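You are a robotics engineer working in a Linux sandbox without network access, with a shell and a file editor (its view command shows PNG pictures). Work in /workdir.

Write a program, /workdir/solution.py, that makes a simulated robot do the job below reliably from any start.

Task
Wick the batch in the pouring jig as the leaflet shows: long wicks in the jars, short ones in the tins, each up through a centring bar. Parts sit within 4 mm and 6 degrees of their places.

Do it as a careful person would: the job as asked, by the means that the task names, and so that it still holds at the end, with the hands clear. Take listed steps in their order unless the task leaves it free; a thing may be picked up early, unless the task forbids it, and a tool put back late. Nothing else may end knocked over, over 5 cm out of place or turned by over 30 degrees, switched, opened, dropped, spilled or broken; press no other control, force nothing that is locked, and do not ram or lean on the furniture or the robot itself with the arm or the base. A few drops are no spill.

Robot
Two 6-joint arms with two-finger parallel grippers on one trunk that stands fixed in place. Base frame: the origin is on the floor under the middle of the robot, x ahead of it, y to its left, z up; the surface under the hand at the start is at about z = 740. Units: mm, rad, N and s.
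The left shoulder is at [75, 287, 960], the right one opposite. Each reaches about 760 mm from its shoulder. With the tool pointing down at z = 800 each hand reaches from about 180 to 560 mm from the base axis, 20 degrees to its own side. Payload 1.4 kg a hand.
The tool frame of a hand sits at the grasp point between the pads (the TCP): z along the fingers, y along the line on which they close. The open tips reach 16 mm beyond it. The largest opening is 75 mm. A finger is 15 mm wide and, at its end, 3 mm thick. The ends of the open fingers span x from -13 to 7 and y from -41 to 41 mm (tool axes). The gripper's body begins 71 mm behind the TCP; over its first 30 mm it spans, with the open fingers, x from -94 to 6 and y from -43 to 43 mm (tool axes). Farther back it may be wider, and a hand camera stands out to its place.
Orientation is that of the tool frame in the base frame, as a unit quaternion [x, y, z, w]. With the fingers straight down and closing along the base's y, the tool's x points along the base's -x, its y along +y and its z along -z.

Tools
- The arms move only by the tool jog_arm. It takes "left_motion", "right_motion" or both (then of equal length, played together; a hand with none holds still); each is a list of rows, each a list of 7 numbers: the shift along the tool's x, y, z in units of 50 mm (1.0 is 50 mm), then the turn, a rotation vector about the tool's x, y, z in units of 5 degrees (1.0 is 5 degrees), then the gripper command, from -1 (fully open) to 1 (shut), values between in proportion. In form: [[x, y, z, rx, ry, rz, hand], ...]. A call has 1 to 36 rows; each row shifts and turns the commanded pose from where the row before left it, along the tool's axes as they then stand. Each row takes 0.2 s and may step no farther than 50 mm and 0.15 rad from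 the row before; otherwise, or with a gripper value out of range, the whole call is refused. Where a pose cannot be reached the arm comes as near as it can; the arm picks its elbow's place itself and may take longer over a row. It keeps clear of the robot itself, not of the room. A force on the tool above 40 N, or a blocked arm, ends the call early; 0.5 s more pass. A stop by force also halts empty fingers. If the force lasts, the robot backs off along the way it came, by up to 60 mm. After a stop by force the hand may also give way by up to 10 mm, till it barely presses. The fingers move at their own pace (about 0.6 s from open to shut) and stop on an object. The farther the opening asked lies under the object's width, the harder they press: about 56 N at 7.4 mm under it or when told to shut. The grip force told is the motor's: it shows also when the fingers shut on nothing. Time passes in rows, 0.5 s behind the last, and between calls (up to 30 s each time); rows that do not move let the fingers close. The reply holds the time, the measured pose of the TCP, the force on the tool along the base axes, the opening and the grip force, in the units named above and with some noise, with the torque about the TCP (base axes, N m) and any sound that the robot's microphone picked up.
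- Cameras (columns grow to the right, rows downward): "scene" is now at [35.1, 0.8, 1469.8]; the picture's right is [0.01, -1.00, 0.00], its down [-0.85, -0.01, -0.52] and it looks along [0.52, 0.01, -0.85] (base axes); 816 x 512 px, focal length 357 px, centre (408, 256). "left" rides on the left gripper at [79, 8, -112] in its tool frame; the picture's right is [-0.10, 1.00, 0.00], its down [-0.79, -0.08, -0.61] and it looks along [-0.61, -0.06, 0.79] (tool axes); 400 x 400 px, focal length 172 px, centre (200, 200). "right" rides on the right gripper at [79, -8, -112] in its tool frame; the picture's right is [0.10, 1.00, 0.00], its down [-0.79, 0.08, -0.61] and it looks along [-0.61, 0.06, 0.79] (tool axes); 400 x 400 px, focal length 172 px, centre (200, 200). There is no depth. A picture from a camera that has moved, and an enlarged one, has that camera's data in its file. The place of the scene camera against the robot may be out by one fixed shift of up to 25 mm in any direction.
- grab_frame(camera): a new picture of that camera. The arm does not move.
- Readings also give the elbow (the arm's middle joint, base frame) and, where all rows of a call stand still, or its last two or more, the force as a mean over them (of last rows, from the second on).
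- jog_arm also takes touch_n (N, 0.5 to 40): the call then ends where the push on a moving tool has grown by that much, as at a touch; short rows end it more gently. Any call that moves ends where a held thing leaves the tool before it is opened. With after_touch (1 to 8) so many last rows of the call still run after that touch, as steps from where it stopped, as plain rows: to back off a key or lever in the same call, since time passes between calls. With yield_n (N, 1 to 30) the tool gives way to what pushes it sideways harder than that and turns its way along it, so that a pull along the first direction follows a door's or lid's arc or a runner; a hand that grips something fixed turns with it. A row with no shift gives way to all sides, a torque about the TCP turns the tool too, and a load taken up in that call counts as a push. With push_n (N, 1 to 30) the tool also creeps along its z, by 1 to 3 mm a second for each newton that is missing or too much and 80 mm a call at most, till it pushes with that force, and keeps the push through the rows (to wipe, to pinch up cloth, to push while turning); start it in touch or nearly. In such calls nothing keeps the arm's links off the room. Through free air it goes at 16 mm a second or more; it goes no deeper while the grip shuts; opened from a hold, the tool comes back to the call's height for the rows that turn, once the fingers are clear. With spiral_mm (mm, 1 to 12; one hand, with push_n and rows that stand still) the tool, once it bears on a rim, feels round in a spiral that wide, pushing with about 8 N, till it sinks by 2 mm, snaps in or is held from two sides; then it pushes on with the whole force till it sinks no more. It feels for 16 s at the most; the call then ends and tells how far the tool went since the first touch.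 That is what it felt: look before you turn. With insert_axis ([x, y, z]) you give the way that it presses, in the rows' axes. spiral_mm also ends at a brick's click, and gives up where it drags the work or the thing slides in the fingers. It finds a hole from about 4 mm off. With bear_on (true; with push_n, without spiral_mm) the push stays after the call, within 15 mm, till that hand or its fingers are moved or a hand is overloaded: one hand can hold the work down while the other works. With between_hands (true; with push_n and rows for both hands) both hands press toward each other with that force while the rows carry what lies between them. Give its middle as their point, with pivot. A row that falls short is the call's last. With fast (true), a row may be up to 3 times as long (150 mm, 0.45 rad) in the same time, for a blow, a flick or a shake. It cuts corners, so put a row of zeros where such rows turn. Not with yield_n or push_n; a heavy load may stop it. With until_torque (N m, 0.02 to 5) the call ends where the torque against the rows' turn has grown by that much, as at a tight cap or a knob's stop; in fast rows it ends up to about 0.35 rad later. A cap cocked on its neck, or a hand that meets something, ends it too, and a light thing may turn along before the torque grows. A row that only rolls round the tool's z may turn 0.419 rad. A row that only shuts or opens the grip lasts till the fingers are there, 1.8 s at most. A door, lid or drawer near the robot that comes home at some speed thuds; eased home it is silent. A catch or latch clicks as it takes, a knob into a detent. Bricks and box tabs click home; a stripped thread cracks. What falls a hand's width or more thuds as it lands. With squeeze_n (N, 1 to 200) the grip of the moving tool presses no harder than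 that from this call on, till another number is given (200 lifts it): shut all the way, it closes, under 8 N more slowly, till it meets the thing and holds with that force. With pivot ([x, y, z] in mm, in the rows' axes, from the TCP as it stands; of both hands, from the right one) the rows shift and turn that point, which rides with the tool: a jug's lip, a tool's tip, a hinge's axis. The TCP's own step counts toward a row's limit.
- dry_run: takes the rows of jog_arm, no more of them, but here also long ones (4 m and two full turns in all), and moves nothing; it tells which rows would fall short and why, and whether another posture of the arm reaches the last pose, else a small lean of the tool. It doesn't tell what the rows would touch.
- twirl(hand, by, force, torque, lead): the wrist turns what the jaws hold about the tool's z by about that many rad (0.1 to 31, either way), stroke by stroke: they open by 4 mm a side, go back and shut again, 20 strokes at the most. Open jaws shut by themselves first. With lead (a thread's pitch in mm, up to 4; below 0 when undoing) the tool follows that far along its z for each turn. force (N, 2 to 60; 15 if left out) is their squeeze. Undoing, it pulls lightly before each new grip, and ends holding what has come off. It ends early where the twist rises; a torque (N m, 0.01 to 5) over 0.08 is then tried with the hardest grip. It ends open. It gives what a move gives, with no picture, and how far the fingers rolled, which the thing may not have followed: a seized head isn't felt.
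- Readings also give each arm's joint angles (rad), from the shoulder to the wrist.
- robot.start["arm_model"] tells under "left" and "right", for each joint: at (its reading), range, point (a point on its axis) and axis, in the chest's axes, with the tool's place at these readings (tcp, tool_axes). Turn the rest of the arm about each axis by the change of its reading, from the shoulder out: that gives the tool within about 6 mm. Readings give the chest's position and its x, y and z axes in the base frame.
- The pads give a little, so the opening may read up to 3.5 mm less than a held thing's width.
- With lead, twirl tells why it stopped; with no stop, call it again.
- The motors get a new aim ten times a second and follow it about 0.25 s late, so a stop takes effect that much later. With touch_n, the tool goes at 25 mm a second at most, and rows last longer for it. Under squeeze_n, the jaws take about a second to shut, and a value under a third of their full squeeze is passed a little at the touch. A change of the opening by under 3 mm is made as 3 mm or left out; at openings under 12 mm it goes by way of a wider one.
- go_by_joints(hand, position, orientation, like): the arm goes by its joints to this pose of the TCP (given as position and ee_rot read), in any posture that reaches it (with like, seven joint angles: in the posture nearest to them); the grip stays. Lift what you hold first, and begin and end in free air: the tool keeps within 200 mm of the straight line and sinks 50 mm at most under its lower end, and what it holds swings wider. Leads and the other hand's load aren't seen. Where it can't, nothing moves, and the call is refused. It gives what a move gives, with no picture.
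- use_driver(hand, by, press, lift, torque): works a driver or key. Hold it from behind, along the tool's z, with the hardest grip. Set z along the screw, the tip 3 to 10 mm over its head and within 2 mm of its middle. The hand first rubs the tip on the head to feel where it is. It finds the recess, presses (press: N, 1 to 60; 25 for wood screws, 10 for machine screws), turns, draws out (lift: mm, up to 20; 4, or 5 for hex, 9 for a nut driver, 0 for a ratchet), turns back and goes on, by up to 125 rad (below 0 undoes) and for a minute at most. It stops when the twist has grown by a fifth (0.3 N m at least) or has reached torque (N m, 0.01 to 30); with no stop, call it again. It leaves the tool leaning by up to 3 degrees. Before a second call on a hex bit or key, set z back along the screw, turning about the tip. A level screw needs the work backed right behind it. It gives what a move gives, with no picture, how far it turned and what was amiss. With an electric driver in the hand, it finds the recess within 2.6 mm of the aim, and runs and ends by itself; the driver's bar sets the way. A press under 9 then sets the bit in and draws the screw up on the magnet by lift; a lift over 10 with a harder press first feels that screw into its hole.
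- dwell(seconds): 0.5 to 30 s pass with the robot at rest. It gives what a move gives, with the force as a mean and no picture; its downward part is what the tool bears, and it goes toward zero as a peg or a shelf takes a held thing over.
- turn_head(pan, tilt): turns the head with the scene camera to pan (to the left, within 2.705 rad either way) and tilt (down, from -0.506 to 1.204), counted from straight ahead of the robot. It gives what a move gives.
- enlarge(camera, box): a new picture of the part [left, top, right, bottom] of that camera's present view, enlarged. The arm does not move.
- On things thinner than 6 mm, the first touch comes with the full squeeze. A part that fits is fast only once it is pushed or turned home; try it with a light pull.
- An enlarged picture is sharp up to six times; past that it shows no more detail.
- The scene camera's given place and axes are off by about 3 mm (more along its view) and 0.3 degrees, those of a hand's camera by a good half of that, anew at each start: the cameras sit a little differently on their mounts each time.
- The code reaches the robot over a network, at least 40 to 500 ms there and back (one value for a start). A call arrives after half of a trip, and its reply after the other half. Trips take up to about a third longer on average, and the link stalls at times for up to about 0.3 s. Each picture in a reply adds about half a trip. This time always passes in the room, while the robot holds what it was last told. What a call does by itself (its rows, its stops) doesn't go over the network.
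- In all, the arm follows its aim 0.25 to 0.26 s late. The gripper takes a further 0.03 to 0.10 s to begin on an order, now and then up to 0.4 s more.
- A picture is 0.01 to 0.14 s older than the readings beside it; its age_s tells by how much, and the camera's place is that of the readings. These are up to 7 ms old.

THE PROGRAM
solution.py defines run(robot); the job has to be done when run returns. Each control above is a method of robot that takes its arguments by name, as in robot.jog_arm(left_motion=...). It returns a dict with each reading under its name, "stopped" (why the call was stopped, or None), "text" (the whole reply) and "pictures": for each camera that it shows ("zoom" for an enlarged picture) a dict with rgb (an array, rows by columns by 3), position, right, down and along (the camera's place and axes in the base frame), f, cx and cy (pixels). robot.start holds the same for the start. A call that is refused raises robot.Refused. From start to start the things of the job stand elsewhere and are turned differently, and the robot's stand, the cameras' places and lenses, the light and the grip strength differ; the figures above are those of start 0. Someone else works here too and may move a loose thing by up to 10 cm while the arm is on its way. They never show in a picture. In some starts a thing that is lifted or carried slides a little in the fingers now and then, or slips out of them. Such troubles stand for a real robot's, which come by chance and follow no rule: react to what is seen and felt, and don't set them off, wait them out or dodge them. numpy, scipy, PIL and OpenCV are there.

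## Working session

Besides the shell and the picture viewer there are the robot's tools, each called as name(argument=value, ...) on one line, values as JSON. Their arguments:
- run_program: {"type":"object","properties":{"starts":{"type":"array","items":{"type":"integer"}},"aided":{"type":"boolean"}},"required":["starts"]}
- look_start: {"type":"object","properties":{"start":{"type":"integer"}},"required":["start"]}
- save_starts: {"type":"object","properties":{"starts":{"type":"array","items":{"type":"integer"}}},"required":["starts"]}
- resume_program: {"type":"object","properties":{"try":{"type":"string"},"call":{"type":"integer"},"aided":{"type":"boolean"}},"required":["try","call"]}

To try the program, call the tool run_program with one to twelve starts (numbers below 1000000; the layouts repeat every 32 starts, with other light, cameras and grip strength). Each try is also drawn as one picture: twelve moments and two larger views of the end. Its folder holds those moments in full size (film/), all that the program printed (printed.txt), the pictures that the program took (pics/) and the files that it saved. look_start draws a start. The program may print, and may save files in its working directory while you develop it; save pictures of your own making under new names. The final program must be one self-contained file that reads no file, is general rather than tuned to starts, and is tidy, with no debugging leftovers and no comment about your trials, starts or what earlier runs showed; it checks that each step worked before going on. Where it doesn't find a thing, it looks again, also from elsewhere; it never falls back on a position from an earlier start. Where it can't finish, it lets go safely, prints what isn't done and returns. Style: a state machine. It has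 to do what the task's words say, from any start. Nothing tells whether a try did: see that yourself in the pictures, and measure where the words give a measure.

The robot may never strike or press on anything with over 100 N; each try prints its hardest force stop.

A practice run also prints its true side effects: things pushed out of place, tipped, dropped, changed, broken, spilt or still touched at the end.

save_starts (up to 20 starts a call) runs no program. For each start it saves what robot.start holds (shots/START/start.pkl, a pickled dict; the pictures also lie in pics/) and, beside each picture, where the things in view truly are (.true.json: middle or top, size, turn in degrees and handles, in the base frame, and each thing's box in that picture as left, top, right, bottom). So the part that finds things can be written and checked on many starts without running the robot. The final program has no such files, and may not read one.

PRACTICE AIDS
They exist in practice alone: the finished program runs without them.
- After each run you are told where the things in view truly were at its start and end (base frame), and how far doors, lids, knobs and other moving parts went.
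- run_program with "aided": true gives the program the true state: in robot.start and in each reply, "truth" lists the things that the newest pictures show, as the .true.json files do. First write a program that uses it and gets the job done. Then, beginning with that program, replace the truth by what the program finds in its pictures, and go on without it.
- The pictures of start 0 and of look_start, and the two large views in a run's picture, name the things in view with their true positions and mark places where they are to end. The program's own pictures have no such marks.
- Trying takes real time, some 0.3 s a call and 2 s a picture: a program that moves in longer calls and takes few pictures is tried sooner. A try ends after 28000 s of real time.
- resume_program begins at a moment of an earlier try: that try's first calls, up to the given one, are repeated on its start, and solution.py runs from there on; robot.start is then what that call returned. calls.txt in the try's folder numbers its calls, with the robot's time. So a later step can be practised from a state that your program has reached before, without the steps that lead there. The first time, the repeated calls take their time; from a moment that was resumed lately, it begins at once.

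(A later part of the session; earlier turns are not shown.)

```bash
cd /workdir; cat src/40_arm.py src/50_plan.py
```

```text
# --------------------------------------------------------------------------------------
# The arms
# --------------------------------------------------------------------------------------

STRAIGHT_ELBOW = np.arctan2(60, 245)
JOINT_LOW = np.array([-2.583, -1.536, STRAIGHT_ELBOW + 0.12, -1.536, 0.035, -2.059])
JOINT_HIGH = np.array([3.019, 2.059, 3.054, 1.536, 3.107, 2.059])
PARKED = np.array([-1.1, 0.0, 1.6, 1.4, np.pi / 2, 0.0])
DOWN = np.diag([-1.0, 1.0, -1.0])
WIDEST = 75.0
FRICTION_LAG = np.array([[-3, -13, -15, -10, -6, -7], [7, 13, 8, 10, 7, 9]]) / 1000


def tool_pose(side, joints):
    """Where the joint readings put the tool; side is 1 for the left arm and -1 for the right."""
    axes = turn('z', -side * joints[0])
    point = np.array([60, 300 * side, 960]) + 20 * axes[:, 0]
    for angle, link in ((joints[1], (0, 0, 264)), (joints[2] - np.pi / 2, (245, 0, 60)),
                        (joints[3] - np.pi / 2, (0, 0, -74))):
        axes = axes @ turn('y', angle)
        point = point + axes @ link
    axes = axes @ turn('x', side * (joints[4] - np.pi / 2)) @ turn('z', side * joints[5])
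    return frame(point + axes @ (-44, 0, -166.3), axes @ DOWN)


def tool_joints(side, pose):
    """The joint readings for a tool pose; None where it is out of reach."""
    wrist = carry(pose, (-44, 0, -166.3)) - (60, 300 * side, 960)
    swing = np.arctan2(wrist[1], wrist[0])
    axes = turn('z', -swing) @ pose[:3, :3] @ DOWN
    pitch, lean = np.arctan2(axes[0, 2], axes[2, 2]), -np.arcsin(np.clip(axes[1, 2], -1, 1))
    roll = heading(turn('x', -lean) @ turn('y', -pitch) @ axes)
    out, rise = np.hypot(*wrist[:2]) - 20 + 74 * np.sin(pitch), wrist[2] + 74 * np.cos(pitch)
    upper, fore = 264, np.hypot(245, 60)
    cosine = (out ** 2 + rise ** 2 - upper ** 2 - fore ** 2) / (2 * upper * fore)
    if abs(cosine) > 1:
        return None
    bend = np.arccos(cosine)
    shoulder = np.arctan2(out, rise) - np.arctan2(fore * np.sin(bend), upper + fore * np.cos(bend))
    elbow = bend + STRAIGHT_ELBOW
    return np.array([-side * swing, shoulder, elbow, pitch + np.pi - shoulder - elbow,
                     np.pi / 2 + side * lean, side * roll])


def leeway(joints):
    """How far the posture is from a joint's stop or a stretched elbow."""
    if joints is None:
        return -1.0
    spare_reach = 516 * (1 - np.cos((joints[2] - STRAIGHT_ELBOW) / 2))
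    return min((joints - JOINT_LOW).min(), (JOINT_HIGH - joints).min(), (spare_reach - 5) / 130)


def hand_axes(azimuth, tilt):
    """Fingers that close level and lean from straight down toward the azimuth."""
    return turn('z', azimuth) @ turn('y', -tilt) @ DOWN


@functools.lru_cache(None)
def gripper_corners(opening):
    """Convex pieces of the gripper in the tool frame: two tips, two fingers, body, wrist, beam, camera."""
    def slab(z, back, thickness, side):
        return grid([back, 7.5], side * (opening / 2 + np.array([0, thickness])), [z])

    sections = ((16, -5, 3), (-15, -31, 7), (-72, -94, 28))
    pieces = [np.vstack([slab(*sections[k], side), slab(*sections[k + 1], side)]) for k in (0, 1) for side in (-1, 1)]
    wide = max(50, opening / 2 + 30)
    camera = grid([-15, 15], [-24, 24], [-28, 1]) @ turn('y', np.radians(-37.7)).T + (79, 0, -113)
    beam = np.vstack([grid([-14], [-8, 8], [-133, -117]), grid([87], [-16, 16], [-130, -114])])
    return pieces + [grid([-96, 10], [-wide, wide], [-105, -71]), grid([-92, 0], [-45, 45], [-220, -105]), beam, camera]


@functools.lru_cache(None)
def gripper_faces(opening):
    return [faces(corners) for corners in gripper_corners(opening)]


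class Arm:
    """One arm, with what its camera has shown of how far it is from its readings."""

    # Errors: six of the joints, a step of the tool, a shift of the base, and a passing rest.
    ERROR_SIZES = np.r_[np.radians([1.8] * 6), 2, 2, 2, np.radians([2] * 3), 15, 15, 4,
                        1.3, 1.3, 1.3, np.radians([0.45] * 3)]

    def __init__(self, robot, name):
        self.robot, self.name, self.side = robot, name, 1 if name == 'left' else -1
        self.errors, self.doubt = np.zeros(21), np.diag(self.ERROR_SIZES ** 2)
        self.lag, self.grip = FRICTION_LAG.copy(), -1.0
        self.read(robot.start)
        self.aim, self.adrift, self.looked_from = None, False, self.joints
        self.given_mount = inverse(tool_pose(self.side, self.joints)) @ View([robot.start['pictures'][name]]).pose
        self.mount, self.view = self.given_mount, None

    def read(self, reply):
        coarse = np.delete(reply[self.name + '_joint angles'], 2)
        fine = tool_joints(self.side, frame(reply[self.name + '_position'], tool_pose(self.side, coarse)[:3, :3]))
        self.joints = coarse if fine is None else fine
        self.opening = reply[self.name + '_opening']

    def pose_at(self, joints, errors=None):
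        errors = self.errors if errors is None else errors
        pose = tool_pose(self.side, joints + errors[:6]) @ nudge(frame(), errors[6:12])
        return nudge(shifted(pose, errors[12:15]), errors[15:])

    def joints_for(self, pose):
        pose = shifted(nudge(pose, -self.errors[15:]), -self.errors[12:15])
        joints = tool_joints(self.side, pose @ inverse(nudge(frame(), self.errors[6:12])))
        return None if joints is None else joints - self.errors[:6]

    def leeway(self, pose):
        return leeway(self.joints_for(pose))

    @property
    def pose(self):
        return self.pose_at(self.joints)

    @property
    def parked(self):
        return np.abs(self.joints - PARKED).max() < 0.1

    def within_reach(self, pose):
        """The pose, drawn toward the shoulder as far as the arm needs."""
        inward = unit((np.array([60, 300 * self.side, 0]) - pose[:3, 3]) * [1, 1, 0])
        for distance in (*range(10), *range(10, 200, 4)):
            joints = self.joints_for(shifted(pose, distance * inward))
            if joints is not None and joints[2] > STRAIGHT_ELBOW + 0.2:
                return shifted(pose, distance * inward)
        return pose

    # Moving

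    def go_by_joints(self, joints):
        pose = tool_pose(self.side, joints)
        self.read(self.robot.go_by_joints(hand=self.name, position=pose[:3, 3].tolist(),
                                          orientation=Rotation.from_matrix(pose[:3, :3]).as_quat().tolist()))
        self.aim, self.adrift = joints.copy(), False

    def jog(self, aims, **options):
        """Lead the joints' aim through these postures. False if the robot stopped on the way."""
        aims = np.clip(aims, JOINT_LOW + 0.002, JOINT_HIGH - 0.002)
        rows, last = [], tool_pose(self.side, self.joints if self.aim is None else self.aim)
        for aim in aims:
            goal = tool_pose(self.side, aim)
            step = step_between(last, goal)
            count = int(max(np.linalg.norm(step[:3]) / 48, np.linalg.norm(step[3:]) / 0.145)) + 1
            for _ in range(count):
                local = step.reshape(2, 3) @ last[:3, :3] / count
                rows.append([*(local[0] / 50).tolist(), *(local[1] / np.radians(5)).tolist(), self.grip])
                last = nudge(last, step / count)
        for first in range(0, len(rows), 36):
            reply = self.robot.jog_arm(**{self.name + '_motion': rows[first:first + 36]}, **options)
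            self.read(reply)
            if reply['stopped']:
                self.aim, self.adrift = self.joints.copy(), True
                return False
        self.aim = aims[-1]
        self.adrift |= np.abs(self.aim - self.joints).max() > 0.06
        return True

    def follow(self, poses, learn=True):
        """Pass through these poses, leading each joint by what its friction holds it back."""
        aim, anchor, aims = self.aim, self.joints, []
        way, run = np.zeros(6, int), np.zeros(6)
        for pose in poses:
            joints = self.joints_for(self.within_reach(pose))
            if joints is None:
                return False
            moving, rising = np.abs(joints - anchor) > 0.002, (joints > anchor).astype(int)
            run = np.where(moving, np.abs(joints - anchor) + run * (rising == way), run)
            way, anchor = np.where(moving, rising, way), np.where(moving, joints, anchor)
            aim = np.where(run > 0, joints + self.lag[way, range(6)], aim)
            aims.append(aim)
        if not self.jog(aims + [aim]):
            return False
        if learn:
            surprise = np.clip(self.aim - self.joints - self.lag[way, range(6)], -0.008, 0.008)
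            self.lag[way, range(6)] += 0.25 * surprise * (run > 0.02)
        return True

    def glide(self, goal, pace=12.0, learn=True):
        """Go straight to the goal, easing in, at about so many mm a row."""
        start = self.pose
        step = step_between(start, goal)
        count = int(1.5 * max(np.linalg.norm(step[:3]), 250 * np.linalg.norm(step[3:])) / pace) + 2
        return self.follow([nudge(start, share * step) for share in eased(count)], learn)

    def miss(self, goal, point):
        return carry(goal, point) - carry(self.pose, point)

    def settle(self, goal, point, across, along=1.5):
        """Bring a point of the tool to where the goal has it, by feedback on the readings.

        False if it stays clearly farther off than was asked.
        """
        reachable = self.within_reach(goal)
        for attempt in range(8):
            if attempt % 4 == 0 and np.linalg.norm(step_between(self.pose, goal)[3:]) > np.radians(1.2):
                self.glide(goal)
            here, miss = carry(self.pose, point), self.miss(reachable, point)
            if np.hypot(*miss[:2]) < across and abs(miss[2]) < along:
                break
            slopes = [carry(self.pose_at(self.joints + 1e-4 * axis), point) - here for axis in np.eye(6)[:3]]
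            need = np.r_[np.linalg.solve(np.transpose(slopes) / 1e-4, miss), 0, 0, 0]
            need /= max(np.abs(need).max() / 0.05, 1)
            sign = np.where(need > 0, 1, -1)
            wound = np.maximum(sign * (self.aim - self.joints), sign * self.lag[(sign + 1) // 2, range(6)] - 0.002)
            aim = np.where(np.abs(need) > 0.0008, self.joints + need + sign * wound, self.aim)
            if not self.jog([(self.aim + aim) / 2, aim, aim]):
                return False
        miss = self.miss(goal, point)
        return np.hypot(*miss[:2]) < across + 2 and abs(miss[2]) < along + 3

    def route(self, goal, height, pace):
        """Poses no lower than this height, from over the hand to over the goal."""
        tops = [raised(pose, height) for pose in (self.pose, goal)]
        start, end = (self.joints_for(self.within_reach(pose)) for pose in tops)
        if start is None or end is None:
            return []
        shares = np.linspace(0, 1, int(np.abs((end - start) * [560, 400, 400, 250, 250, 200]).max() / pace) + 2)
        poses = [self.pose_at(start + share * (end - start)) for share in shares]
        heights = tops[0][2, 3] + shares * (tops[1][2, 3] - tops[0][2, 3])
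        return [shifted(pose, (z - pose[2, 3]) * UP) for pose, z in zip(poses, heights)]

    def travel(self, goal, height, pace):
        """Go up to this height and across, to stop over the goal."""
        if self.adrift and self.glide(raised(self.pose, height), pace, learn=False):
            self.go_by_joints(self.joints)
        start, level = self.pose, self.route(goal, height, pace)
        rise = max(height - start[2, 3], 0)
        climb = [shifted(start, share * rise * UP) for share in eased(int(1.5 * rise / pace) + 1)]
        return bool(level) and self.follow(climb + level)

    def set_opening(self, opening):
        """Give the opening for the moves to come."""
        self.grip = float(np.clip(1 - 2 * opening / WIDEST, -1, 1))

    def work_fingers(self, opening, squeeze=25.0):
        self.set_opening(opening)
        return self.jog([self.aim] * 2, squeeze_n=squeeze)

    # Looking

    def look(self, points):
        """A view from the hand, enlarged round these points."""
        picture = self.robot.grab_frame(camera=self.name)['pictures'][self.name]
        view = View([picture])
        joints = tool_joints(self.side, view.pose @ inverse(self.given_mount))
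        self.joints = self.joints if joints is None else joints
        kept = np.exp(-np.linalg.norm(self.joints - self.looked_from) / 0.7)
        fade = np.r_[np.ones(15), np.full(6, kept)]
        self.errors, self.looked_from = fade * self.errors, self.joints
        self.doubt = np.outer(fade, fade) * self.doubt + np.diag((1 - fade ** 2) * self.ERROR_SIZES ** 2)
        view.pose = self.pose @ self.mount
        pixels, size = view.project(np.asarray(points)), picture['rgb'].shape[0]
        half = np.clip(np.ptp(pixels, axis=0).max() / 2 + 14, size / 7, size / 3)
        middle = np.clip((pixels.min(0) + pixels.max(0)) / 2, half, size - half)
        zoom = self.robot.enlarge(camera=self.name, box=np.r_[middle - half, middle + half].tolist())
        view = View([picture, zoom['pictures']['zoom']])
        view.pose = self.pose @ self.mount
        view.screens = [(inverse(self.mount), planes - [0, 0, 0, 1.2])
                        for planes in gripper_faces(round(self.opening))[:5]]
        self.view = view
        return view

    def centre_camera(self, view):
        """Find from the open fingers how the camera really sits on the gripper."""
        screens, view.screens = view.screens, []
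        fingers, shifts = Thing(FINGERS, self.pose), np.arange(-5, 5.1, 1)
        catch(view, fingers, [], grid(shifts, shifts, shifts, [0], [0], [0]), blur=1.0)
        fit(view, {fingers: spread(5, 5, 5, 0, 0, 0)}, reaches=(2, 1.5, 1.2))
        found = match(view, fingers)[0] > 0.7
        if found:
            self.mount = inverse(fingers.pose) @ view.pose
        view.pose = self.pose @ self.mount
        view.screens = [(inverse(self.mount), planes) for _, planes in screens]
        return found

    def locate(self, view, landmarks, unsure=None, screens=()):
        """Learn from a view of the landmarks where the hand is; unsure things move to fit it."""
        start, unsure = self.pose, unsure or {}
        slopes = np.transpose([step_between(start, self.pose_at(self.joints, self.errors + 1e-3 * change))
                               for change in np.diag(self.ERROR_SIZES)]) / (1e-3 * self.ERROR_SIZES)
        doubt = slopes @ self.doubt @ slopes.T + spread(0.2, 0.2, 0.2, 0.08, 0.08, 0.08)
        fixed = {Thing(thing.kind, thing.pose): on_table(thing.kind, 0 if thing.kind == JIG else 0.8)
                 for thing in landmarks if thing not in unsure and np.linalg.norm(thing.position - view.eye) < 520}
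        everything = [*fixed, *unsure, *screens]
        marks = np.vstack([edges(view, thing, everything) for thing in fixed] + [np.zeros((0, 10))])
        if len(marks) > 60:
            count = 2500 if np.trace(doubt[:3, :3]) > 100 else 400
            step = hunt(view, marks[::len(marks) // 300 + 1], start[:3, 3], 2 * doubt, count)
            view.pose = start @ inverse(nudge(start, step)) @ view.pose
        for thing in unsure:
            catch(view, thing, everything, level_steps(thing.kind, 9))
        first = step_between(start, view.pose @ inverse(self.mount))
        step, left = fit(view, {**fixed, **unsure}, everything, doubt, start[:3, 3], first)
        shares = np.array([match(view, thing, everything) for thing in [*fixed, *unsure]] + [(0, 1)])
        if np.average(shares[:, 0], weights=shares[:, 1]) < 0.55:
            view.pose = start @ self.mount
            return False
        gain = self.doubt @ slopes.T @ np.linalg.inv(doubt)
        self.errors = self.errors + gain @ step
        self.doubt = self.doubt - gain @ (doubt - left) @ gain.T
        self.errors[15:] += step_between(self.pose, view.pose @ inverse(self.mount))
        return True


def eased(count):
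    """Shares of a way, from after its start to its end, slow at both."""
    return (1 - np.cos(np.pi * np.arange(1, count + 1) / count)) / 2


# --------------------------------------------------------------------------------------
# Choosing grasps
# --------------------------------------------------------------------------------------

TILTS = np.radians([0, 8, 16, 24, 32, 38, 44, 50, 56])
PLATE = np.vstack([grid([163], np.arange(-436, 437, 8), [790, 810, 830, 850]),
                   grid(np.arange(0, 160, 8), [-436, 436], [810, 850]),
                   grid(np.arange(0, 160, 16), np.arange(-432, 433, 16), [850])])
LEAST_GAP = 1.5


@functools.lru_cache(None)
def skin(kind):
    """Points on the thing's surface."""
    top = HEIGHT[kind]
    if kind in VESSELS:
        return np.vstack([compass(36) * VESSEL_RADIUS + z * UP for z in np.linspace(0, top, int(top / 9))])
    if kind in WICKS:
        stem = [compass(3) * 3 + z * UP for z in np.linspace(0, top + 2, int(top / 6))]
        return np.vstack([compass(12) * DISC_RADIUS, *stem])
    (x, y), spacing = HALF[kind], 3.5
    points = grid(*(np.linspace(-half, half, int(2 * half / spacing)) for half in (x, y)), [top, top / 2, 0])
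    rim = (np.abs(points[:, 0]) == x) | (np.abs(points[:, 1]) == y)
    points = points[rim | (points[:, 2] == top) & (np.arange(len(points)) % 7 == 0)]
    tabs = grid(np.arange(-12, 13, 4), np.r_[-225:-205:4, 209:226:4], [8])
    return np.vstack([points, tabs]) if kind == JIG else points


@functools.lru_cache(None)
def gripper_table(opening):
    """The gripper's planes, evenly many to a piece, with more room asked for away from the tips."""
    pieces = [planes - [0, 0, 0, extra] for planes, extra in zip(gripper_faces(opening), (0, 0, 1, 1, 4, 4, 4, 4))]
    most = max(map(len, pieces))
    return np.float32([np.resize(planes, (most, 4)) for planes in pieces])


class Obstacles:
    """Points that the gripper and its load must keep off."""

    def __init__(self, things, others):
        self.points = np.vstack([others, *(carry(thing.pose, skin(thing.kind)) for thing in things)])

    def near(self, point, distance=215):
        return Obstacles([], self.points[np.hypot(*(self.points - point)[:, :2].T) < distance])

    def gap(self, pose, opening, load=None):
        """About how near the gripper at this pose, with a load's planes, comes to anything."""
        corners = carry(pose, np.vstack(gripper_corners(opening)))
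        over_table = corners[32:, 2].min() - TABLE - 5
        low = corners[:, 2].min() - (25 if load is None else 125)
        local = np.float32(carry(inverse(pose), self.points[self.points[:, 2] > low]))
        if not len(local):
            return over_table
        table = gripper_table(opening)
        apart = (table[..., :3] @ local.T + table[..., 3:]).max(1).min()
        if load is not None:
            apart = min(apart, (load[:, :3] @ local.T + load[:, 3:]).max(0).min())
        return min(apart, over_table)


def grasp_pose(thing, azimuth, tilt, by_ends):
    """The tool's pose for taking an upright thing: a bar low by its sides, the others near the top."""
    axes = hand_axes(azimuth, tilt)
    if thing.kind == BAR:
        rise = 2.5 + 8 * np.cos(tilt) + 7.5 * np.sin(tilt)
        back = 3.0 * by_ends * turn('z', azimuth)[:, 0]
        return frame(thing.position + rise * UP - 8 * axes[:, 2] - back, axes)
    return frame(thing.top - (13 if thing.kind == JAR else 10) * UP, axes)


def hover_pose(thing, pose):
    """The pose straight above a grasp at which the fingertips are well over the thing."""
    tips = carry(pose, grid([-5, 7.5], [0], [16]))[:, 2].min()
    return shifted(pose, (thing.top[2] + 20 - tips) * UP)


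def openings(kind, by_ends):
    """The openings with which the fingers can pass the thing, the preferred one first."""
    return (75,) if by_ends else (74, 65) if kind in VESSELS else (40, 29) if kind == BAR else (30, 18)


Grasp = collections.namedtuple('Grasp', 'cost arm azimuth tilt by_ends opening gap')


def grasps(thing, arms, obstacles, seated=False):
    """The best grasp of the thing for each arm, tilt and way of holding it."""
    obstacles, best = obstacles.near(thing.position), {}
    if thing.kind == BAR:
        ways = [(heading(thing.pose) + k * np.pi / 2, k % 2 == 1) for k in range(4)]
    else:
        ways = [(azimuth, False) for azimuth in np.radians(np.arange(-180, 180, 15))]
    for arm, tilt in itertools.product(arms, TILTS):
        free = []
        for azimuth, by_ends in ways:
            pose = grasp_pose(thing, azimuth, tilt, by_ends)
            room = arm.leeway(pose)
            room = room if room < 0.05 else min(room, arm.leeway(hover_pose(thing, pose)) + 0.015)
            if room >= 0.05:
                cost = (tilt / 0.45) ** 2 + (max(0.25 - room, 0) / 0.1) ** 2 - 0.1 * room + 6 * by_ends
                free.append((cost, azimuth, by_ends, pose))
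        for cost, azimuth, by_ends, pose in sorted(free, key=lambda entry: entry[0]):
            key = (arm.name, tilt, by_ends)
            choices = openings(thing.kind, by_ends)
            for rank, opening in enumerate(choices[-1:] if seated and thing.kind == BAR else choices):
                if key in best and best[key].cost <= cost + 1.5 * rank:
                    break
                gap = obstacles.gap(pose, opening)
                total = cost + 1.5 * rank + (max(13 - gap, 0) / 3.5) ** 2
                if gap >= LEAST_GAP and (key not in best or total < best[key].cost):
                    best[key] = Grasp(total, arm, azimuth, tilt, by_ends, opening, gap)
    return best


def pair_up(takes, puts):
    """The cheapest way to take and put with one hold, as (cost, take, put)."""
    pairs = [(takes[key].cost + puts[key].cost, takes[key], puts[key]) for key in takes if key in puts]
    return min(pairs, key=lambda pair: pair[0], default=(np.inf, None, None))


def free_spots(cloth, obstacles, count):
    """Places on the table with room all round, near the middle of both arms' reach."""
    cloth = cloth[(cloth[:, 0] > 240) & (cloth[:, 0] < 600) & (np.abs(cloth[:, 1]) < 450)]
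    room = cKDTree(obstacles.points[:, :2]).query(cloth[:, :2])[0]
    merit = np.minimum(room, 70) - 0.12 * np.hypot(cloth[:, 0] - 330, cloth[:, 1])
    spots = []
    for k in np.argsort(-merit):
        if room[k] > 28 and len(spots) < count and all(np.linalg.norm(cloth[k] - spot) > 35 for spot in spots):
            spots.append(cloth[k])
    return spots


def stopovers(kind, cloth, arms, obstacles):
    """Free places for a part to be set down on its way, each with its grasps."""
    found = []
    for spot in free_spots(cloth, obstacles, 14):
        for yaw in np.radians(np.arange(-90, 90, 30)) if kind == BAR else [0.0]:
            place = standing(kind, spot, yaw)
            room = cKDTree(obstacles.near(spot).points[:, :2]).query(carry(place.pose, skin(kind))[:, :2])[0].min()
            if room > 12:
                found.append((place, grasps(place, arms, obstacles)))
    return found
```

```bash
cd /workdir; cat src/60_job.py
```

```text
# --------------------------------------------------------------------------------------
# The job
# --------------------------------------------------------------------------------------

STEPS = ((TIN, (1, 3)), (JAR, (0, 2, 4)), (SHORT_WICK, (1, 3)), (LONG_WICK, (0, 2, 4)),
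         (BAR, (1, 3)), (BAR, (0, 2, 4)))
HIGH = TABLE + 155
DETOUR = 25.0
MOST_STATES = 260


def layer(kind):
    """Where in a pocket's stack a part of this kind comes."""
    return 0 if kind in VESSELS else 1 if kind in WICKS else 2


def width(kind, by_ends):
    return 2 * (VESSEL_RADIUS if kind in VESSELS else STEM_RADIUS if kind in WICKS else HALF[BAR][not by_ends])


def lean(pose):
    return np.arccos(np.clip(pose[2, 2], -1, 1))


def in_fingers(kind, tool, pose):
    """Covariances of a step of a held part: as it was gripped, and after sliding in the fingers."""
    lever = np.cross(np.eye(3), pose[:3, 3] - tool[:3, 3]).T
    to_step = np.block([[np.eye(3), lever], [np.zeros((3, 3)), np.eye(3)]]) @ np.kron(np.eye(2), tool[:3, :3])
    firm = spread(0.3, 0.4, 0.1, 0.7, 1.0, 0) if kind in WICKS else spread(0.6, 0.6, 0.4, 0.7, 1.0, 1.0)
    return (to_step @ firm @ to_step.T,
            to_step @ spread(2, 0.8, 2, 2, 7, 2) @ to_step.T + spread(0, 0, 5, 0, 0, 0))


class State(enum.Enum):
    SURVEY, CALIBRATE, CHOOSE, APPROACH, GRASP, CARRY, SET_DOWN, CHECK, FINISH, DONE = range(10)


class Job:
    """The state machine. Each state does its part, checks it and names the next state."""

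    def __init__(self, robot):
        self.robot = robot
        self.arms = [Arm(robot, 'left'), Arm(robot, 'right')]
        self.jig, self.loose, self.stacks = None, [], [[] for _ in range(5)]
        self.head_fix, self.head_view = frame(), None
        self.around, self.cloth = np.zeros((0, 3)), np.zeros((0, 3))
        self.calibrated, self.setbacks = False, 0
        self.part = self.take = self.put = self.target = self.pocket = self.hold = self.firm_hold = None

    def run(self):
        state = State.SURVEY
        for _ in range(MOST_STATES):
            state = getattr(self, state.name.lower())()
            if state is State.DONE:
                return
        self.finish()

    # What is known of the table

    @property
    def things(self):
        return [self.jig, *self.loose, *itertools.chain(*self.stacks)]

    @property
    def arm(self):
        return self.take.arm

    def obstacles(self, *apart_from):
        shift = np.mean([arm.errors[12:15] for arm in self.arms], 0)
        return Obstacles([thing for thing in self.things if thing not in apart_from],
                         np.vstack([self.around, PLATE + shift]))

    def seat(self, kind, pocket):
        """The part as it should end in this pocket."""
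        vessel = TIN if pocket % 2 else JAR
        height = SEAT + (0, FLOOR, HEIGHT[vessel] - LUG)[layer(kind)]
        return Thing(kind, self.jig.pose @ frame([0, PITCH * (2 - pocket), height]))

    def next_step(self):
        """The kind of part that the leaflet asks for next, and the pockets that still lack it."""
        for kind, pockets in STEPS:
            lacking = [pocket for pocket in pockets if len(self.stacks[pocket]) <= layer(kind)]
            if lacking:
                return kind, lacking
        return None, []

    def look_from_head(self, columns, rows):
        """A view of the table from the head, pasted from so many enlarged tiles."""
        if self.head_view is None:
            self.robot.turn_head(pan=0.0, tilt=1.0)
            self.head_view = View([self.robot.grab_frame(camera='scene')['pictures']['scene']])
        pixels = self.head_view.project(grid([175, 730], [-570, 530], [TABLE, TABLE + 100]))
        low, high = np.maximum(pixels.min(0), 0), np.minimum(pixels.max(0), self.head_view.grain.shape[::-1])
        size = (high - low - 6) / (columns, rows)
        tiles = [self.robot.enlarge(camera='scene', box=np.r_[corner, corner + size + 6].tolist())['pictures']['zoom']
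                 for corner in low + size * grid(range(columns), range(rows))]
        view = View(tiles)
        view.pose = self.head_fix @ view.pose
        return view

    def park(self, arm):
        if arm.aim is not None and not arm.parked:
            arm.travel(arm.pose_at(PARKED), HIGH, 45)
        if arm.aim is None or not arm.parked:
            arm.go_by_joints(PARKED)

    def setback(self, reason):
        """Note that a step failed, and start again from a look at the whole table."""
        print('Setback:', reason)
        self.setbacks += 1
        return State.SURVEY if self.setbacks < 10 else State.FINISH

    # States

    def survey(self):
        for arm in self.arms:
            self.park(arm)
        view = self.look_from_head(3, 2)
        if self.jig is None:
            given = view.pose
            self.jig = find_jig(view)
            if self.jig is None:
                return self.setback('the jig is not in view')
            self.head_fix = view.pose @ inverse(given)
        self.loose = []
        self.loose = find_parts(view, self.things)
        if not self.calibrated:
            self.around, self.cloth = surroundings(view, self.things)
        return State.CHOOSE if self.calibrated else State.CALIBRATE

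    def calibrate(self):
        """Let each hand see the jig from a few sides, to learn where it really is."""
        for arm in self.arms:
            located = 0
            for back, aside, azimuth, tilt in ((50, 70, -20, 0), (70, 20, -50, 28), (30, 120, 15, 22), (60, 60, -75, 5)):
                x, y = self.jig.position[:2] + (-back, arm.side * aside)
                axes = hand_axes(np.radians(arm.side * azimuth), np.radians(tilt))
                pose = arm.within_reach(frame([x, y, HIGH + 25], axes))
                if arm.leeway(pose) > 0.05 and arm.travel(pose, HIGH + 25, 45):
                    view = arm.look(carry(arm.pose, grid([0], [-50, 50], [-20, 20])))
                    if arm.mount is arm.given_mount:
                        arm.centre_camera(view)
                    located += arm.locate(view, self.things)
            self.park(arm)
            if not located:
                return self.setback(f'the {arm.name} hand does not see the jig')
        self.calibrated = True
        return State.CHOOSE

    def choose(self):
        """Pick the next part, its pocket and the grasp; by way of a free place if need be."""
        kind, pockets = self.next_step()
        if kind is None:
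            return State.FINISH
        parts = [part for part in self.loose if part.kind == kind]
        if not parts:
            return self.setback(f'no {kind} is in view')
        takes = {part: grasps(part, self.arms, self.obstacles(part)) for part in parts}
        puts = {pocket: grasps(self.seat(kind, pocket), self.arms, self.obstacles(*self.stacks[pocket] * (kind == BAR)), True)
                for pocket in pockets}
        ways = [[pair_up(takes[part], puts[pocket]) for pocket in pockets] for part in parts]
        costs = np.array([[way[0] for way in row] for row in ways])
        row, column = min(zip(*linear_sum_assignment(np.minimum(costs, DETOUR))), key=lambda cell: costs[cell])
        self.part, self.pocket = parts[row], pockets[column]
        best, self.take, self.put = ways[row][column]
        self.target = self.seat(kind, self.pocket)
        if best > DETOUR:
            pocket = self.pocket
            for place, there in stopovers(kind, self.cloth, self.arms, self.obstacles(self.part)):
                cost, take, put = pair_up(takes[self.part], there)
                cost += 8 + pair_up(there, puts[pocket])[0]
                if cost < best:
                    best, self.take, self.put, self.target, self.pocket = cost, take, put, place, None
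        return State.APPROACH if np.isfinite(best) else self.setback(f'no hand can take the {kind}')

    def grasp_now(self):
        """The chosen grasp, on the part as it is now believed to stand."""
        azimuth = self.take.azimuth
        if self.part.kind == BAR:
            azimuth += wrap(heading(self.part.pose) - azimuth, np.pi / 2)
        return grasp_pose(self.part, azimuth, self.take.tilt, self.take.by_ends)

    def watch_part(self):
        """Look at the part from the hand. False if it or one of its neighbours has been moved."""
        part, before = self.part, self.part.position
        view = self.arm.look(carry(part.pose, skin(part.kind)))
        return (self.arm.locate(view, self.things, {part: on_table(part.kind, 3)})
                and sighted(view, part, self.things) and np.linalg.norm(part.position - before) < 9
                and not any(gone(view, thing, self.things) for thing in self.loose))

    def approach(self):
        arm = self.arm
        for other in self.arms:
            if other is not arm:
                self.park(other)
        arm.set_opening(self.take.opening)
        if not arm.travel(self.grasp_now(), HIGH, 45):
            return self.setback('the arm was stopped on its way')
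        if not self.watch_part():
            return self.setback(f'things have moved round the {self.part.kind}')
        if not (arm.glide(hover_pose(self.part, self.grasp_now()), 25) and self.watch_part()):
            return self.setback(f'things have moved round the {self.part.kind}')
        return State.GRASP

    def grasp(self):
        arm, part, take = self.arm, self.part, self.take
        room = min(take.gap, (take.opening - width(part.kind, take.by_ends)) / 2)
        across, pinch = np.clip(room / 4, 0.6, 1.5), 8 * UP
        over = shifted(hover_pose(part, self.grasp_now()), -12 * UP)
        if not (arm.glide(over, 10) and arm.settle(over, pinch, across, 3)
                and arm.glide(self.grasp_now(), 10, learn=False) and self.watch_part()
                and arm.settle(self.grasp_now(), pinch, 1.5)):
            return self.setback(f'the {part.kind} is not between the fingers')
        self.hold = inverse(arm.pose) @ part.pose
        self.hold[1, 3] -= carry(self.hold, (inverse(part.pose) @ arm.pose)[2, 3] * UP)[1]
        self.firm_hold = self.hold
        arm.work_fingers(0, 10.0 if part.kind in WICKS else 25.0)
        if not self.gripping():
            arm.work_fingers(take.opening)
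            return self.setback(f'the fingers missed the {part.kind}')
        self.loose.remove(part)
        part.pinched = True
        return State.CARRY

    def gripping(self):
        wanted = width(self.part.kind, self.take.by_ends)
        return max(wanted - 4, 0.7) < self.arm.opening < wanted + 2.5

    def watch_load(self, *also):
        """Look from the hand: where it is, and how the part sits in it. False if the part is lost."""
        arm, part = self.arm, self.part
        part.pose = arm.pose @ self.hold
        view = arm.look(np.vstack([carry(thing.pose, skin(thing.kind)) for thing in (part, *also)]))
        arm.locate(view, self.things, screens=[part])
        tool, fits = arm.pose, []
        for belief in in_fingers(part.kind, tool, tool @ self.firm_hold):
            part.pose = tool @ self.firm_hold
            marks = edges(view, part, self.things)
            fit(view, {part: belief}, self.things, reaches=(2, 1.5, 1.2),
                hunches={part: hunt(view, marks, part.position, belief, 600)})
            fits.append((match(view, part, self.things)[0], inverse(tool) @ part.pose))
        (firm, self.hold), (slid, slid_hold) = fits
        self.fits = firm, slid
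        if slid > max(firm + 0.15, 0.6):
            self.hold = self.firm_hold = slid_hold
        part.pose = tool @ self.hold
        return self.gripping()

    def put_now(self, rise=0.0, at=None):
        """The tool's pose that has the part, as it sits in the hand, upright over its place."""
        axes = hand_axes(self.put.azimuth, self.put.tilt)
        upright = axes @ self.hold[:3, 2]
        axes = Rotation.from_rotvec(unit(np.cross(upright, UP)) * np.arccos(min(upright[2], 1))).as_matrix() @ axes
        if self.part.kind == BAR:
            axes = turn('z', wrap(heading(self.target.pose) - heading(axes @ self.hold[:3, :3]), np.pi)) @ axes
        place = self.target.position if at is None else np.r_[at[:2], self.target.position[2]]
        return frame(place + rise * UP - axes @ self.hold[:3, 3], axes)

    def lost_load(self):
        self.arm.work_fingers(self.take.opening)
        return self.setback(f'the {self.part.kind} has left the fingers')

    def carry(self):
        arm, part = self.arm, self.part
        if not (arm.glide(shifted(arm.pose, 25 * UP), 10) and self.watch_load()):
            return self.lost_load()
        obstacles, load = self.obstacles(), faces(carry(self.hold, skin(part.kind)))
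        opening, goal = round(arm.opening), self.put_now(self.entry() + 15)
        if self.wick:
            along = self.jig.pose[:3, 1]
            goal = shifted(goal, 28 * along * (-1 if along @ (goal @ arm.mount - goal)[:3, 3] > 0 else 1))
        height = HIGH + HEIGHT[part.kind]
        while height > max(arm.pose[2, 3], goal[2, 3], TABLE) and all(
                obstacles.near(pose[:3, 3]).gap(pose, opening, load) > 15 for pose in arm.route(goal, height - 8, 12)):
            height -= 8
        if not (arm.travel(goal, height, 25) and self.watch_load(self.target)):
            return self.lost_load()
        if self.wick:
            seen = Thing(self.wick.kind, self.wick.pose)
            found = self.find_tip(seen, [thing for thing in self.things if thing is not self.wick] + [part])
            self.tip_note = found, seen.top - self.wick.top
            if found:
                self.wick.pose = seen.pose
        return State.SET_DOWN

    @property
    def stack(self):
        return [] if self.pocket is None else self.stacks[self.pocket]

    @property
    def wick(self):
        """The wick that the part in hand is to be threaded on."""
        return self.stack[1] if self.part.kind == BAR and self.stack else None

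    def find_tip(self, wick, others):
        """Fit an upright wick to the last view. False if its tip does not show near the believed place."""
        view = self.arm.view
        catch(view, wick, others, level_steps(wick.kind, 6))
        fit(view, {wick: on_table(wick.kind, 3)}, others, reaches=(2, 1.5))
        return place_by_tip(view, wick, others)

    def entry(self):
        """How high over its place the part is when it is about to enter it."""
        if self.pocket is None:
            return 0.0
        below = self.stack[-1] if self.stack else self.jig
        return below.top[2] - self.target.position[2] - LUG * (self.part.kind == BAR)

    def set_down(self):
        arm, part, entry = self.arm, self.part, self.entry()
        tip = self.wick and self.wick.top
        if not (arm.glide(self.put_now(entry + 7, tip), 15) and self.watch_load(self.target)):
            return self.lost_load()
        arm.settle(self.put_now(entry + 4, tip), self.hold[:3, 3], 0.7 if part.kind not in WICKS else 2.0)
        if self.stack:
            if self.wick:
                arm.glide(self.put_now(entry - 14, tip), 4, learn=False)
            if not (arm.glide(self.put_now(10), 8, learn=False) and self.watch_load(self.target)):
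                return self.lost_load()
            arm.settle(self.put_now(7 if self.wick else 5), self.hold[:3, 3], 0.7, 2.0)
        arm.glide(self.put_now(-2.0), 3, learn=False)
        part.pose = arm.pose @ self.hold
        arm.work_fingers(self.put.opening)
        return State.CHECK

    def check(self):
        """Draw the hand back and see that the part is where it should be."""
        arm, part, wick = self.arm, self.part, self.wick
        part.pose, part.pinched = self.target.pose, False
        highest = max([part, *self.stack], key=lambda thing: thing.top[2])
        arm.glide(hover_pose(highest, arm.pose), 10)
        (self.loose if self.pocket is None else self.stack).append(part)
        view = arm.look(carry(part.pose, skin(part.kind)))
        self.tip_note = None
        if part.kind in WICKS:
            arm.locate(view, [thing for thing in self.things if thing is not part])
            self.tip_note = self.find_tip(part, self.things)
        else:
            belief = on_table(part.kind, 3) if self.pocket is None else spread(2, 2, 3, 3, 3, 5 * (part.kind == BAR))
            arm.locate(view, self.things, {part: belief})
            if wick:
                wick.pose = shifted(wick.pose, (part.position - wick.position) * [1, 1, 0])
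                self.tip_note = stem_end(view, wick, self.things)
        return State.CHOOSE

    def finish(self):
        for arm in self.arms:
            self.park(arm)
        self.look_from_head(3, 2)
        return State.DONE


def run(robot):
    Job(robot).run()
```

```bash
cd /workdir; cat harness.py dev.py ed.py build.sh; ls runs; nproc; free -g
```

```text
# ---------------- development harness ----------------
import pickle as _pk, time as _time, traceback as _tb, os as _os, sys as _sys, io as _io, signal as _sig, faulthandler as _fh, builtins as _bi
np.set_printoptions(precision=1, suppress=True, linewidth=220)
_U = np.r_[1, 1, 1, 57.3, 57.3, 57.3]
_NAME = {'amber jar': JAR, 'low tin': TIN, 'long wick': LONG_WICK, 'short wick': SHORT_WICK, 'centring bar': BAR}
class _G: n = 0; truth = None; t = 0; job = None; view = None; hook = None; force = None; snaps = []; big = {}; t0 = 0; loc = ''; log = None
class _Dog(BaseException): pass
def _say(*a):
    s = ' '.join(str(x) for x in a)
    if _G.log: _G.log.write(s + '\n'); _G.log.flush()
    else: _bi.print(s)
def print(*a):
    _say('>>> #%d' % _G.n, *a)
    if _G.log: _bi.print('#%d' % _G.n, *a, flush=True)
def _bite(*a): raise _Dog('watchdog')
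def _arm_dog(on):
    try: _sig.setitimer(_sig.ITIMER_PROF, 100 if on else 0)
    except Exception: pass
    try: _fh.dump_traceback_later(300, exit=True, file=_sys.__stderr__) if on else _fh.cancel_dump_traceback_later()
    except Exception: pass
class _Recorder:
    def __init__(s, robot): s._r, s.start, s.Refused, s.log = robot, robot.start, robot.Refused, []
    def __getattr__(s, name):
        def call(**kw):
            _G.n += 1
            if _G.n > 2200 or _time.time() - _G.t0 > 2700: raise _Dog('too long')
            _arm_dog(False)
            try: r = getattr(s._r, name)(**kw)
            except s.Refused as e:
                s.log.append((name, kw, str(e))); print('REFUSED', name, e); raise
            finally: _arm_dog(True)
            d = dict(r); d['pictures'] = {k: {a: (cv2.imencode('.png', b, [16, 1])[1] if a == 'rgb' else b) for a, b in p.items()} for k, p in (r.get('pictures') or {}).items()}
            s.log.append((name, kw, d))
            if r.get('truth'): _G.truth = r['truth']
            _G.t = r.get('t', _G.t)
            if 'left_force' in r: _G.force = r
            if r.get('stopped'): print('STOPPED', r['stopped'])
            extra = [l for l in r['text'].split('\n') if name == 'jog_arm' and not l.startswith(('t:', 'left', 'right', 'chest', 'head', 'truth'))]
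            if extra: print('TEXT', extra)
            return r
        return call
class _Snap(_pk.Pickler):
    def persistent_id(s, o):
        if isinstance(o, _Recorder): return 'robot'
        if isinstance(o, View): return 'view'
        if isinstance(o, np.ndarray) and o.size > 1000: _G.big[id(o)] = o; return ('big', id(o))
        if isinstance(o, type) and o.__name__ in ('Thing', 'Arm', 'Grasp', 'Job', 'State'): return ('class', o.__name__)
def _snap(what):
    try: f = _io.BytesIO(); _Snap(f).dump(_G.job); _G.snaps.append((_G.n, what, f.getvalue()))
    except Exception as e: _G.snaps.append((_G.n, what, repr(e)))
def _true(part):
    """truth of the part relative to the believed pose (world shifted onto the true jig)"""
    if not _G.truth or _G.job.jig is None: return ''
    j = _G.job.jig.position; M = frame([385 + 50 * round((j[0] - 385) / 50), 20 + 50 * round((j[1] - 20) / 50), 740]) @ inverse(_G.job.jig.pose)
    c = carry(M, (part.position + part.top) / 2); L = [t for t in _G.truth if _NAME.get(t['name']) == part.kind]
    if not L: return 'true: unseen'
    t = min(L, key=lambda t: np.linalg.norm(c - t['centre']))
    return 'true-est %s tilt %s/%.1f' % (t['centre'] - c, t['tilt'], np.degrees(lean(part.pose))) + (' yaw %.1f' % np.degrees(wrap(np.radians(t['yaw']) - heading(M @ part.pose), np.pi)) if part.kind == BAR else '')
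def _wrap(cls, name, after):
    f = getattr(cls, name, None)
    if f is None: return
    def g(self, *a, **k):
        p0 = self.pose if cls is Arm else None; n0 = _G.n
        if cls is Job: _snap(name)
        r = f(self, *a, **k)
        try: after(self, r, p0, n0, *a, **k)
        except Exception: _say('log error', _tb.format_exc())
        return r
    setattr(cls, name, g)
def _seen(what):
    def f(job, r, p0, n0, *a, **k):
        p = job.part; v = _G.view; s = sighting(v, p, job.things)
        x = ''
        if what == 'load': x = 'hold %s axis %s open %.1f' % (job.hold[:3, 3], job.hold[:3, 2] * 57.3, job.arm.opening) + ' fits %.2f/%.2f' % getattr(job, 'fits', (0, 0))
        if what == 'check': x = 'off %s top %s' % (step_between(job.target.pose, p.pose) * _U, p.top - job.target.top) + ' tip %s' % (getattr(job, 'tip_note', ''),)
        _say('  #%d %s %s s=%s loc %s | %s %s' % (_G.n, what, getattr(r, 'name', r), s and round(s, 2), _G.loc, x, _true(p)))
        if _G.hook: _G.hook(what, job, v)
    return f
def _loc(arm, r, p0, n0, view, *a, **k):
    _G.view = view; _G.loc = step_between(p0, arm.pose) * _U if r else 'FAILED'
    if not _G.job.calibrated: _say('  #%d cal' % _G.n, arm.name, _G.loc)
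_wrap(Arm, 'locate', _loc)
_wrap(Arm, 'settle', lambda arm, r, p0, n0, goal, point, *a, **k: _say('  #%d settle %s n=%d from %s to %s' % (_G.n, r, _G.n - n0, carry(p0, point) - carry(goal, point), step_between(goal @ frame(point), arm.pose @ frame(point)) * _U)))
_wrap(Arm, 'glide', lambda arm, r, p0, n0, goal, *a, **k: _G.job.hold is not None and k and _say('  #%d glide %s F %s' % (_G.n, step_between(goal @ frame(_G.job.hold[:3, 3]), arm.pose @ frame(_G.job.hold[:3, 3])) * _U, np.array(_G.force[arm.name + '_force']))))
_wrap(Job, 'watch_part', _seen('part')); _wrap(Job, 'watch_load', _seen('load')); _wrap(Job, 'check', _seen('check'))
_wrap(Job, 'survey', lambda job, r, *a: _say('#%d SURVEY' % _G.n, dict(collections.Counter(t.kind for t in job.loose)), [len(s) for s in job.stacks]))
def _chosen(job, r, *a):
    if r is State.APPROACH:
        t, p = job.take, job.put
        _say('#%d t=%.0f CHOOSE %s at %s -> %s %s tilt %.0f az %.0f/%.0f%s open %d gap %.0f/%.0f' % (_G.n, _G.t, job.part.kind, job.part.position[:2], job.pocket if job.pocket is not None else job.target.position, t.arm.name, np.degrees(t.tilt), np.degrees(wrap(t.azimuth)), np.degrees(wrap(p.azimuth)), ' ENDS' * t.by_ends, t.opening, t.gap, p.gap))
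_wrap(Job, 'choose', _chosen)
_wrap(Job, 'carry', lambda job, r, *a: r is State.SET_DOWN and job.wick and _say('  tip', getattr(job, 'tip_note', ''), _true(job.wick)))
for _n in ('approach', 'grasp', 'set_down', 'finish', 'calibrate', 'inspect', 'search', 'review'): _wrap(Job, _n, lambda *a, **k: None)
def run(robot):
    rec = _Recorder(robot); _G.n = 0; _G.t0 = _time.time(); _G.snaps = []; replay = getattr(robot, 'replay', False) is True
    if not replay: _G.log = open('log.txt', 'w')
    try: _sig.signal(_sig.SIGPROF, _bite)
    except Exception as e: print('no signal watchdog', e)
    try:
        _arm_dog(True)
        _G.job = Job(rec); _G.job.run()
    except (Exception, _Dog): print(_tb.format_exc())
    finally:
        _arm_dog(False)
        print('END t=%.0f real %.0f cpu %.0f' % (_G.t, _time.time() - _G.t0, _time.process_time()))
        if not replay: _pk.dump((robot.start, rec.log, _G.snaps, _G.big), open('rec.pkl', 'wb')); _G.log.close()
from core import *
import json,glob,pickle,time,sys,os
from PIL import Image
np.set_printoptions(precision=2,suppress=True,linewidth=200)
NAME={'amber jar':JAR,'low tin':TIN,'long wick':LONG_WICK,'short wick':SHORT_WICK,'centring bar':BAR}
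def loadpic(f):
    f=f[:-4] if f.endswith('.png') else f
    p=json.load(open(f+'.json'))
    for k in ('position','right','down','along'): p[k]=np.array(p[k])
    p['rgb']=np.array(Image.open(f+'.png').convert('RGB')); return p
def rgb(v): return np.clip(np.exp(v.tone)-12,0,255).astype(np.uint8)
def overlay(v,things,scale=1,im=None,col=(0,255,0)):
    if im is None: im=cv2.resize(rgb(v),None,fx=scale,fy=scale,interpolation=cv2.INTER_CUBIC)
    for t in things:
        for u in v.project(edges(v,t,things)[:,:3])*scale: cv2.circle(im,(int(u[0]),int(u[1])),1,col,-1)
    return im
def crop(v,things,t,half=60,size=400,marks=True):
    c=(t.position+t.top)/2;u=v.project(c);h=half*v.f/v.depth(c);s=size/(2*h)
    A=np.array([[s,0,-s*(u[0]-h-.5)-.5],[0,s,-s*(u[1]-h-.5)-.5]]);im=cv2.warpAffine(rgb(v),A,(size,size),flags=cv2.INTER_CUBIC)
    if marks:
        for th in things:
            for w in (v.project(edges(v,th,things)[:,:3])-u+h)*s:
                if 0<=w[0]<size and 0<=w[1]<size: im[int(w[1]),int(w[0])]=(0,255,0) if th is t else (255,0,255);im[max(int(w[1])-1,0),int(w[0])]=im[int(w[1]),int(w[0])]
    return im
def label(im,s): cv2.putText(im,str(s),(3,14),cv2.FONT_HERSHEY_SIMPLEX,.45,(255,255,255),1);return im
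def save(f,ims,cols):
    h=max(i.shape[0] for i in ims);w=max(i.shape[1] for i in ims);cols=min(cols,len(ims))
    W=np.zeros((h*((len(ims)+cols-1)//cols),w*cols,3),np.uint8)
    for k,i in enumerate(ims): W[k//cols*h:k//cols*h+i.shape[0],k%cols*w:k%cols*w+i.shape[1]]=i
    Image.fromarray(W).save(f)
def truth007(s):
    T={}
    for L in json.load(open(f'runs/007_start{s}/truth.json')):
        for t in L or []: T[(t['name'],tuple(t['centre']))]=t
    return [standing(NAME[t['name']],t['centre'],np.radians(t['yaw'])) for t in T.values() if t['name'] in NAME]
def head007(s): return View([loadpic(f) for f in sorted(glob.glob(f'runs/007_start{s}/pics/*_zoom.png'))])

import io, core as _core
class Refused(Exception): pass
class Replay:
    replay=True; Refused=Refused
    def __init__(s,rec,n=0): s.start,s.log,s.n=rec[0],rec[1],n
    def __getattr__(s,name):
        def call(**kw):
            nm,k,r=s.log[s.n]; assert nm==name,(s.n,nm,name); s.n+=1
            if isinstance(r,str): raise Refused(r)
            return reply(r)
        return call
def reply(r):
    d=dict(r); d['pictures']={k:{a:(cv2.imdecode(b,1) if a=='rgb' else b) for a,b in p.items()} for k,p in r['pictures'].items()}; return d
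def record(run): return pickle.load(open(f'runs/{run}/rec.pkl','rb'))
def snapshot(rec,n,what=None):
    """the job as it was on entering the first snapshot at or after call n"""
    n,w,b=next(s for s in rec[2] if s[0]>=n and (what is None or s[1]==what)); R=Replay(rec,n)
    class U(pickle.Unpickler):
        def persistent_load(s,p): return R if p=='robot' else None if p=='view' else rec[3][p[1]] if p[0]=='big' else getattr(_core,p[1])
    job=U(io.BytesIO(b)).load(); return job,R,w
def pic(rec,n,scale=1):
    """picture of call number n (1-based)"""
    im=next(iter(reply(rec[1][n-1][2])['pictures'].values()))['rgb']
    return label(cv2.resize(im,None,fx=scale,fy=scale,interpolation=cv2.INTER_CUBIC),n)
def truth(rec,n):
    return next(r['truth'] for _,_,r in rec[1][:n][::-1] if not isinstance(r,str) and r.get('truth'))
V='src/20_vision.py'; G='src/10_geometry.py'; F='src/30_find.py'; A='src/40_arm.py'; P='src/50_plan.py'; J='src/60_job.py'; H='harness.py'
def sub(f,a,b,n=1):
    s=open(f).read(); assert s.count(a)>=1,(f,a); open(f,'w').write(s.replace(a,b) if n==0 else s.replace(a,b,n))
def between(f,a,b,new):
    """replace from the start of a up to (not including) b"""
    s=open(f).read(); i=s.index(a); j=s.index(b,i+1) if b else len(s); open(f,'w').write(s[:i]+new+s[j:])
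#!/bin/bash
# build.sh            -> core.py (module for offline use)
# build.sh clean      -> also solution.py = core.py
# build.sh FILE...    -> also solution.py = core.py + FILEs
cd /workdir; cat src/[0-9]*.py > core.py
if [ "$1" = clean ]; then cp core.py solution.py; elif [ -n "$1" ]; then cat core.py "$@" > solution.py; fi
003_start0
004_start0
005_start0
005_start1
006_start0
007_start0
007_start1
007_start10
007_start11
007_start2
007_start3
007_start4
007_start5
007_start6
007_start7
007_start8
007_start9
008_start0
009_start0
010_start5
011_start3
012_start3
013_start3
014_start0
014_start5
2
               total        used        free      shared  buff/cache   available
Mem:               3           0           3           0           0           3
Swap:              0           0           0
```

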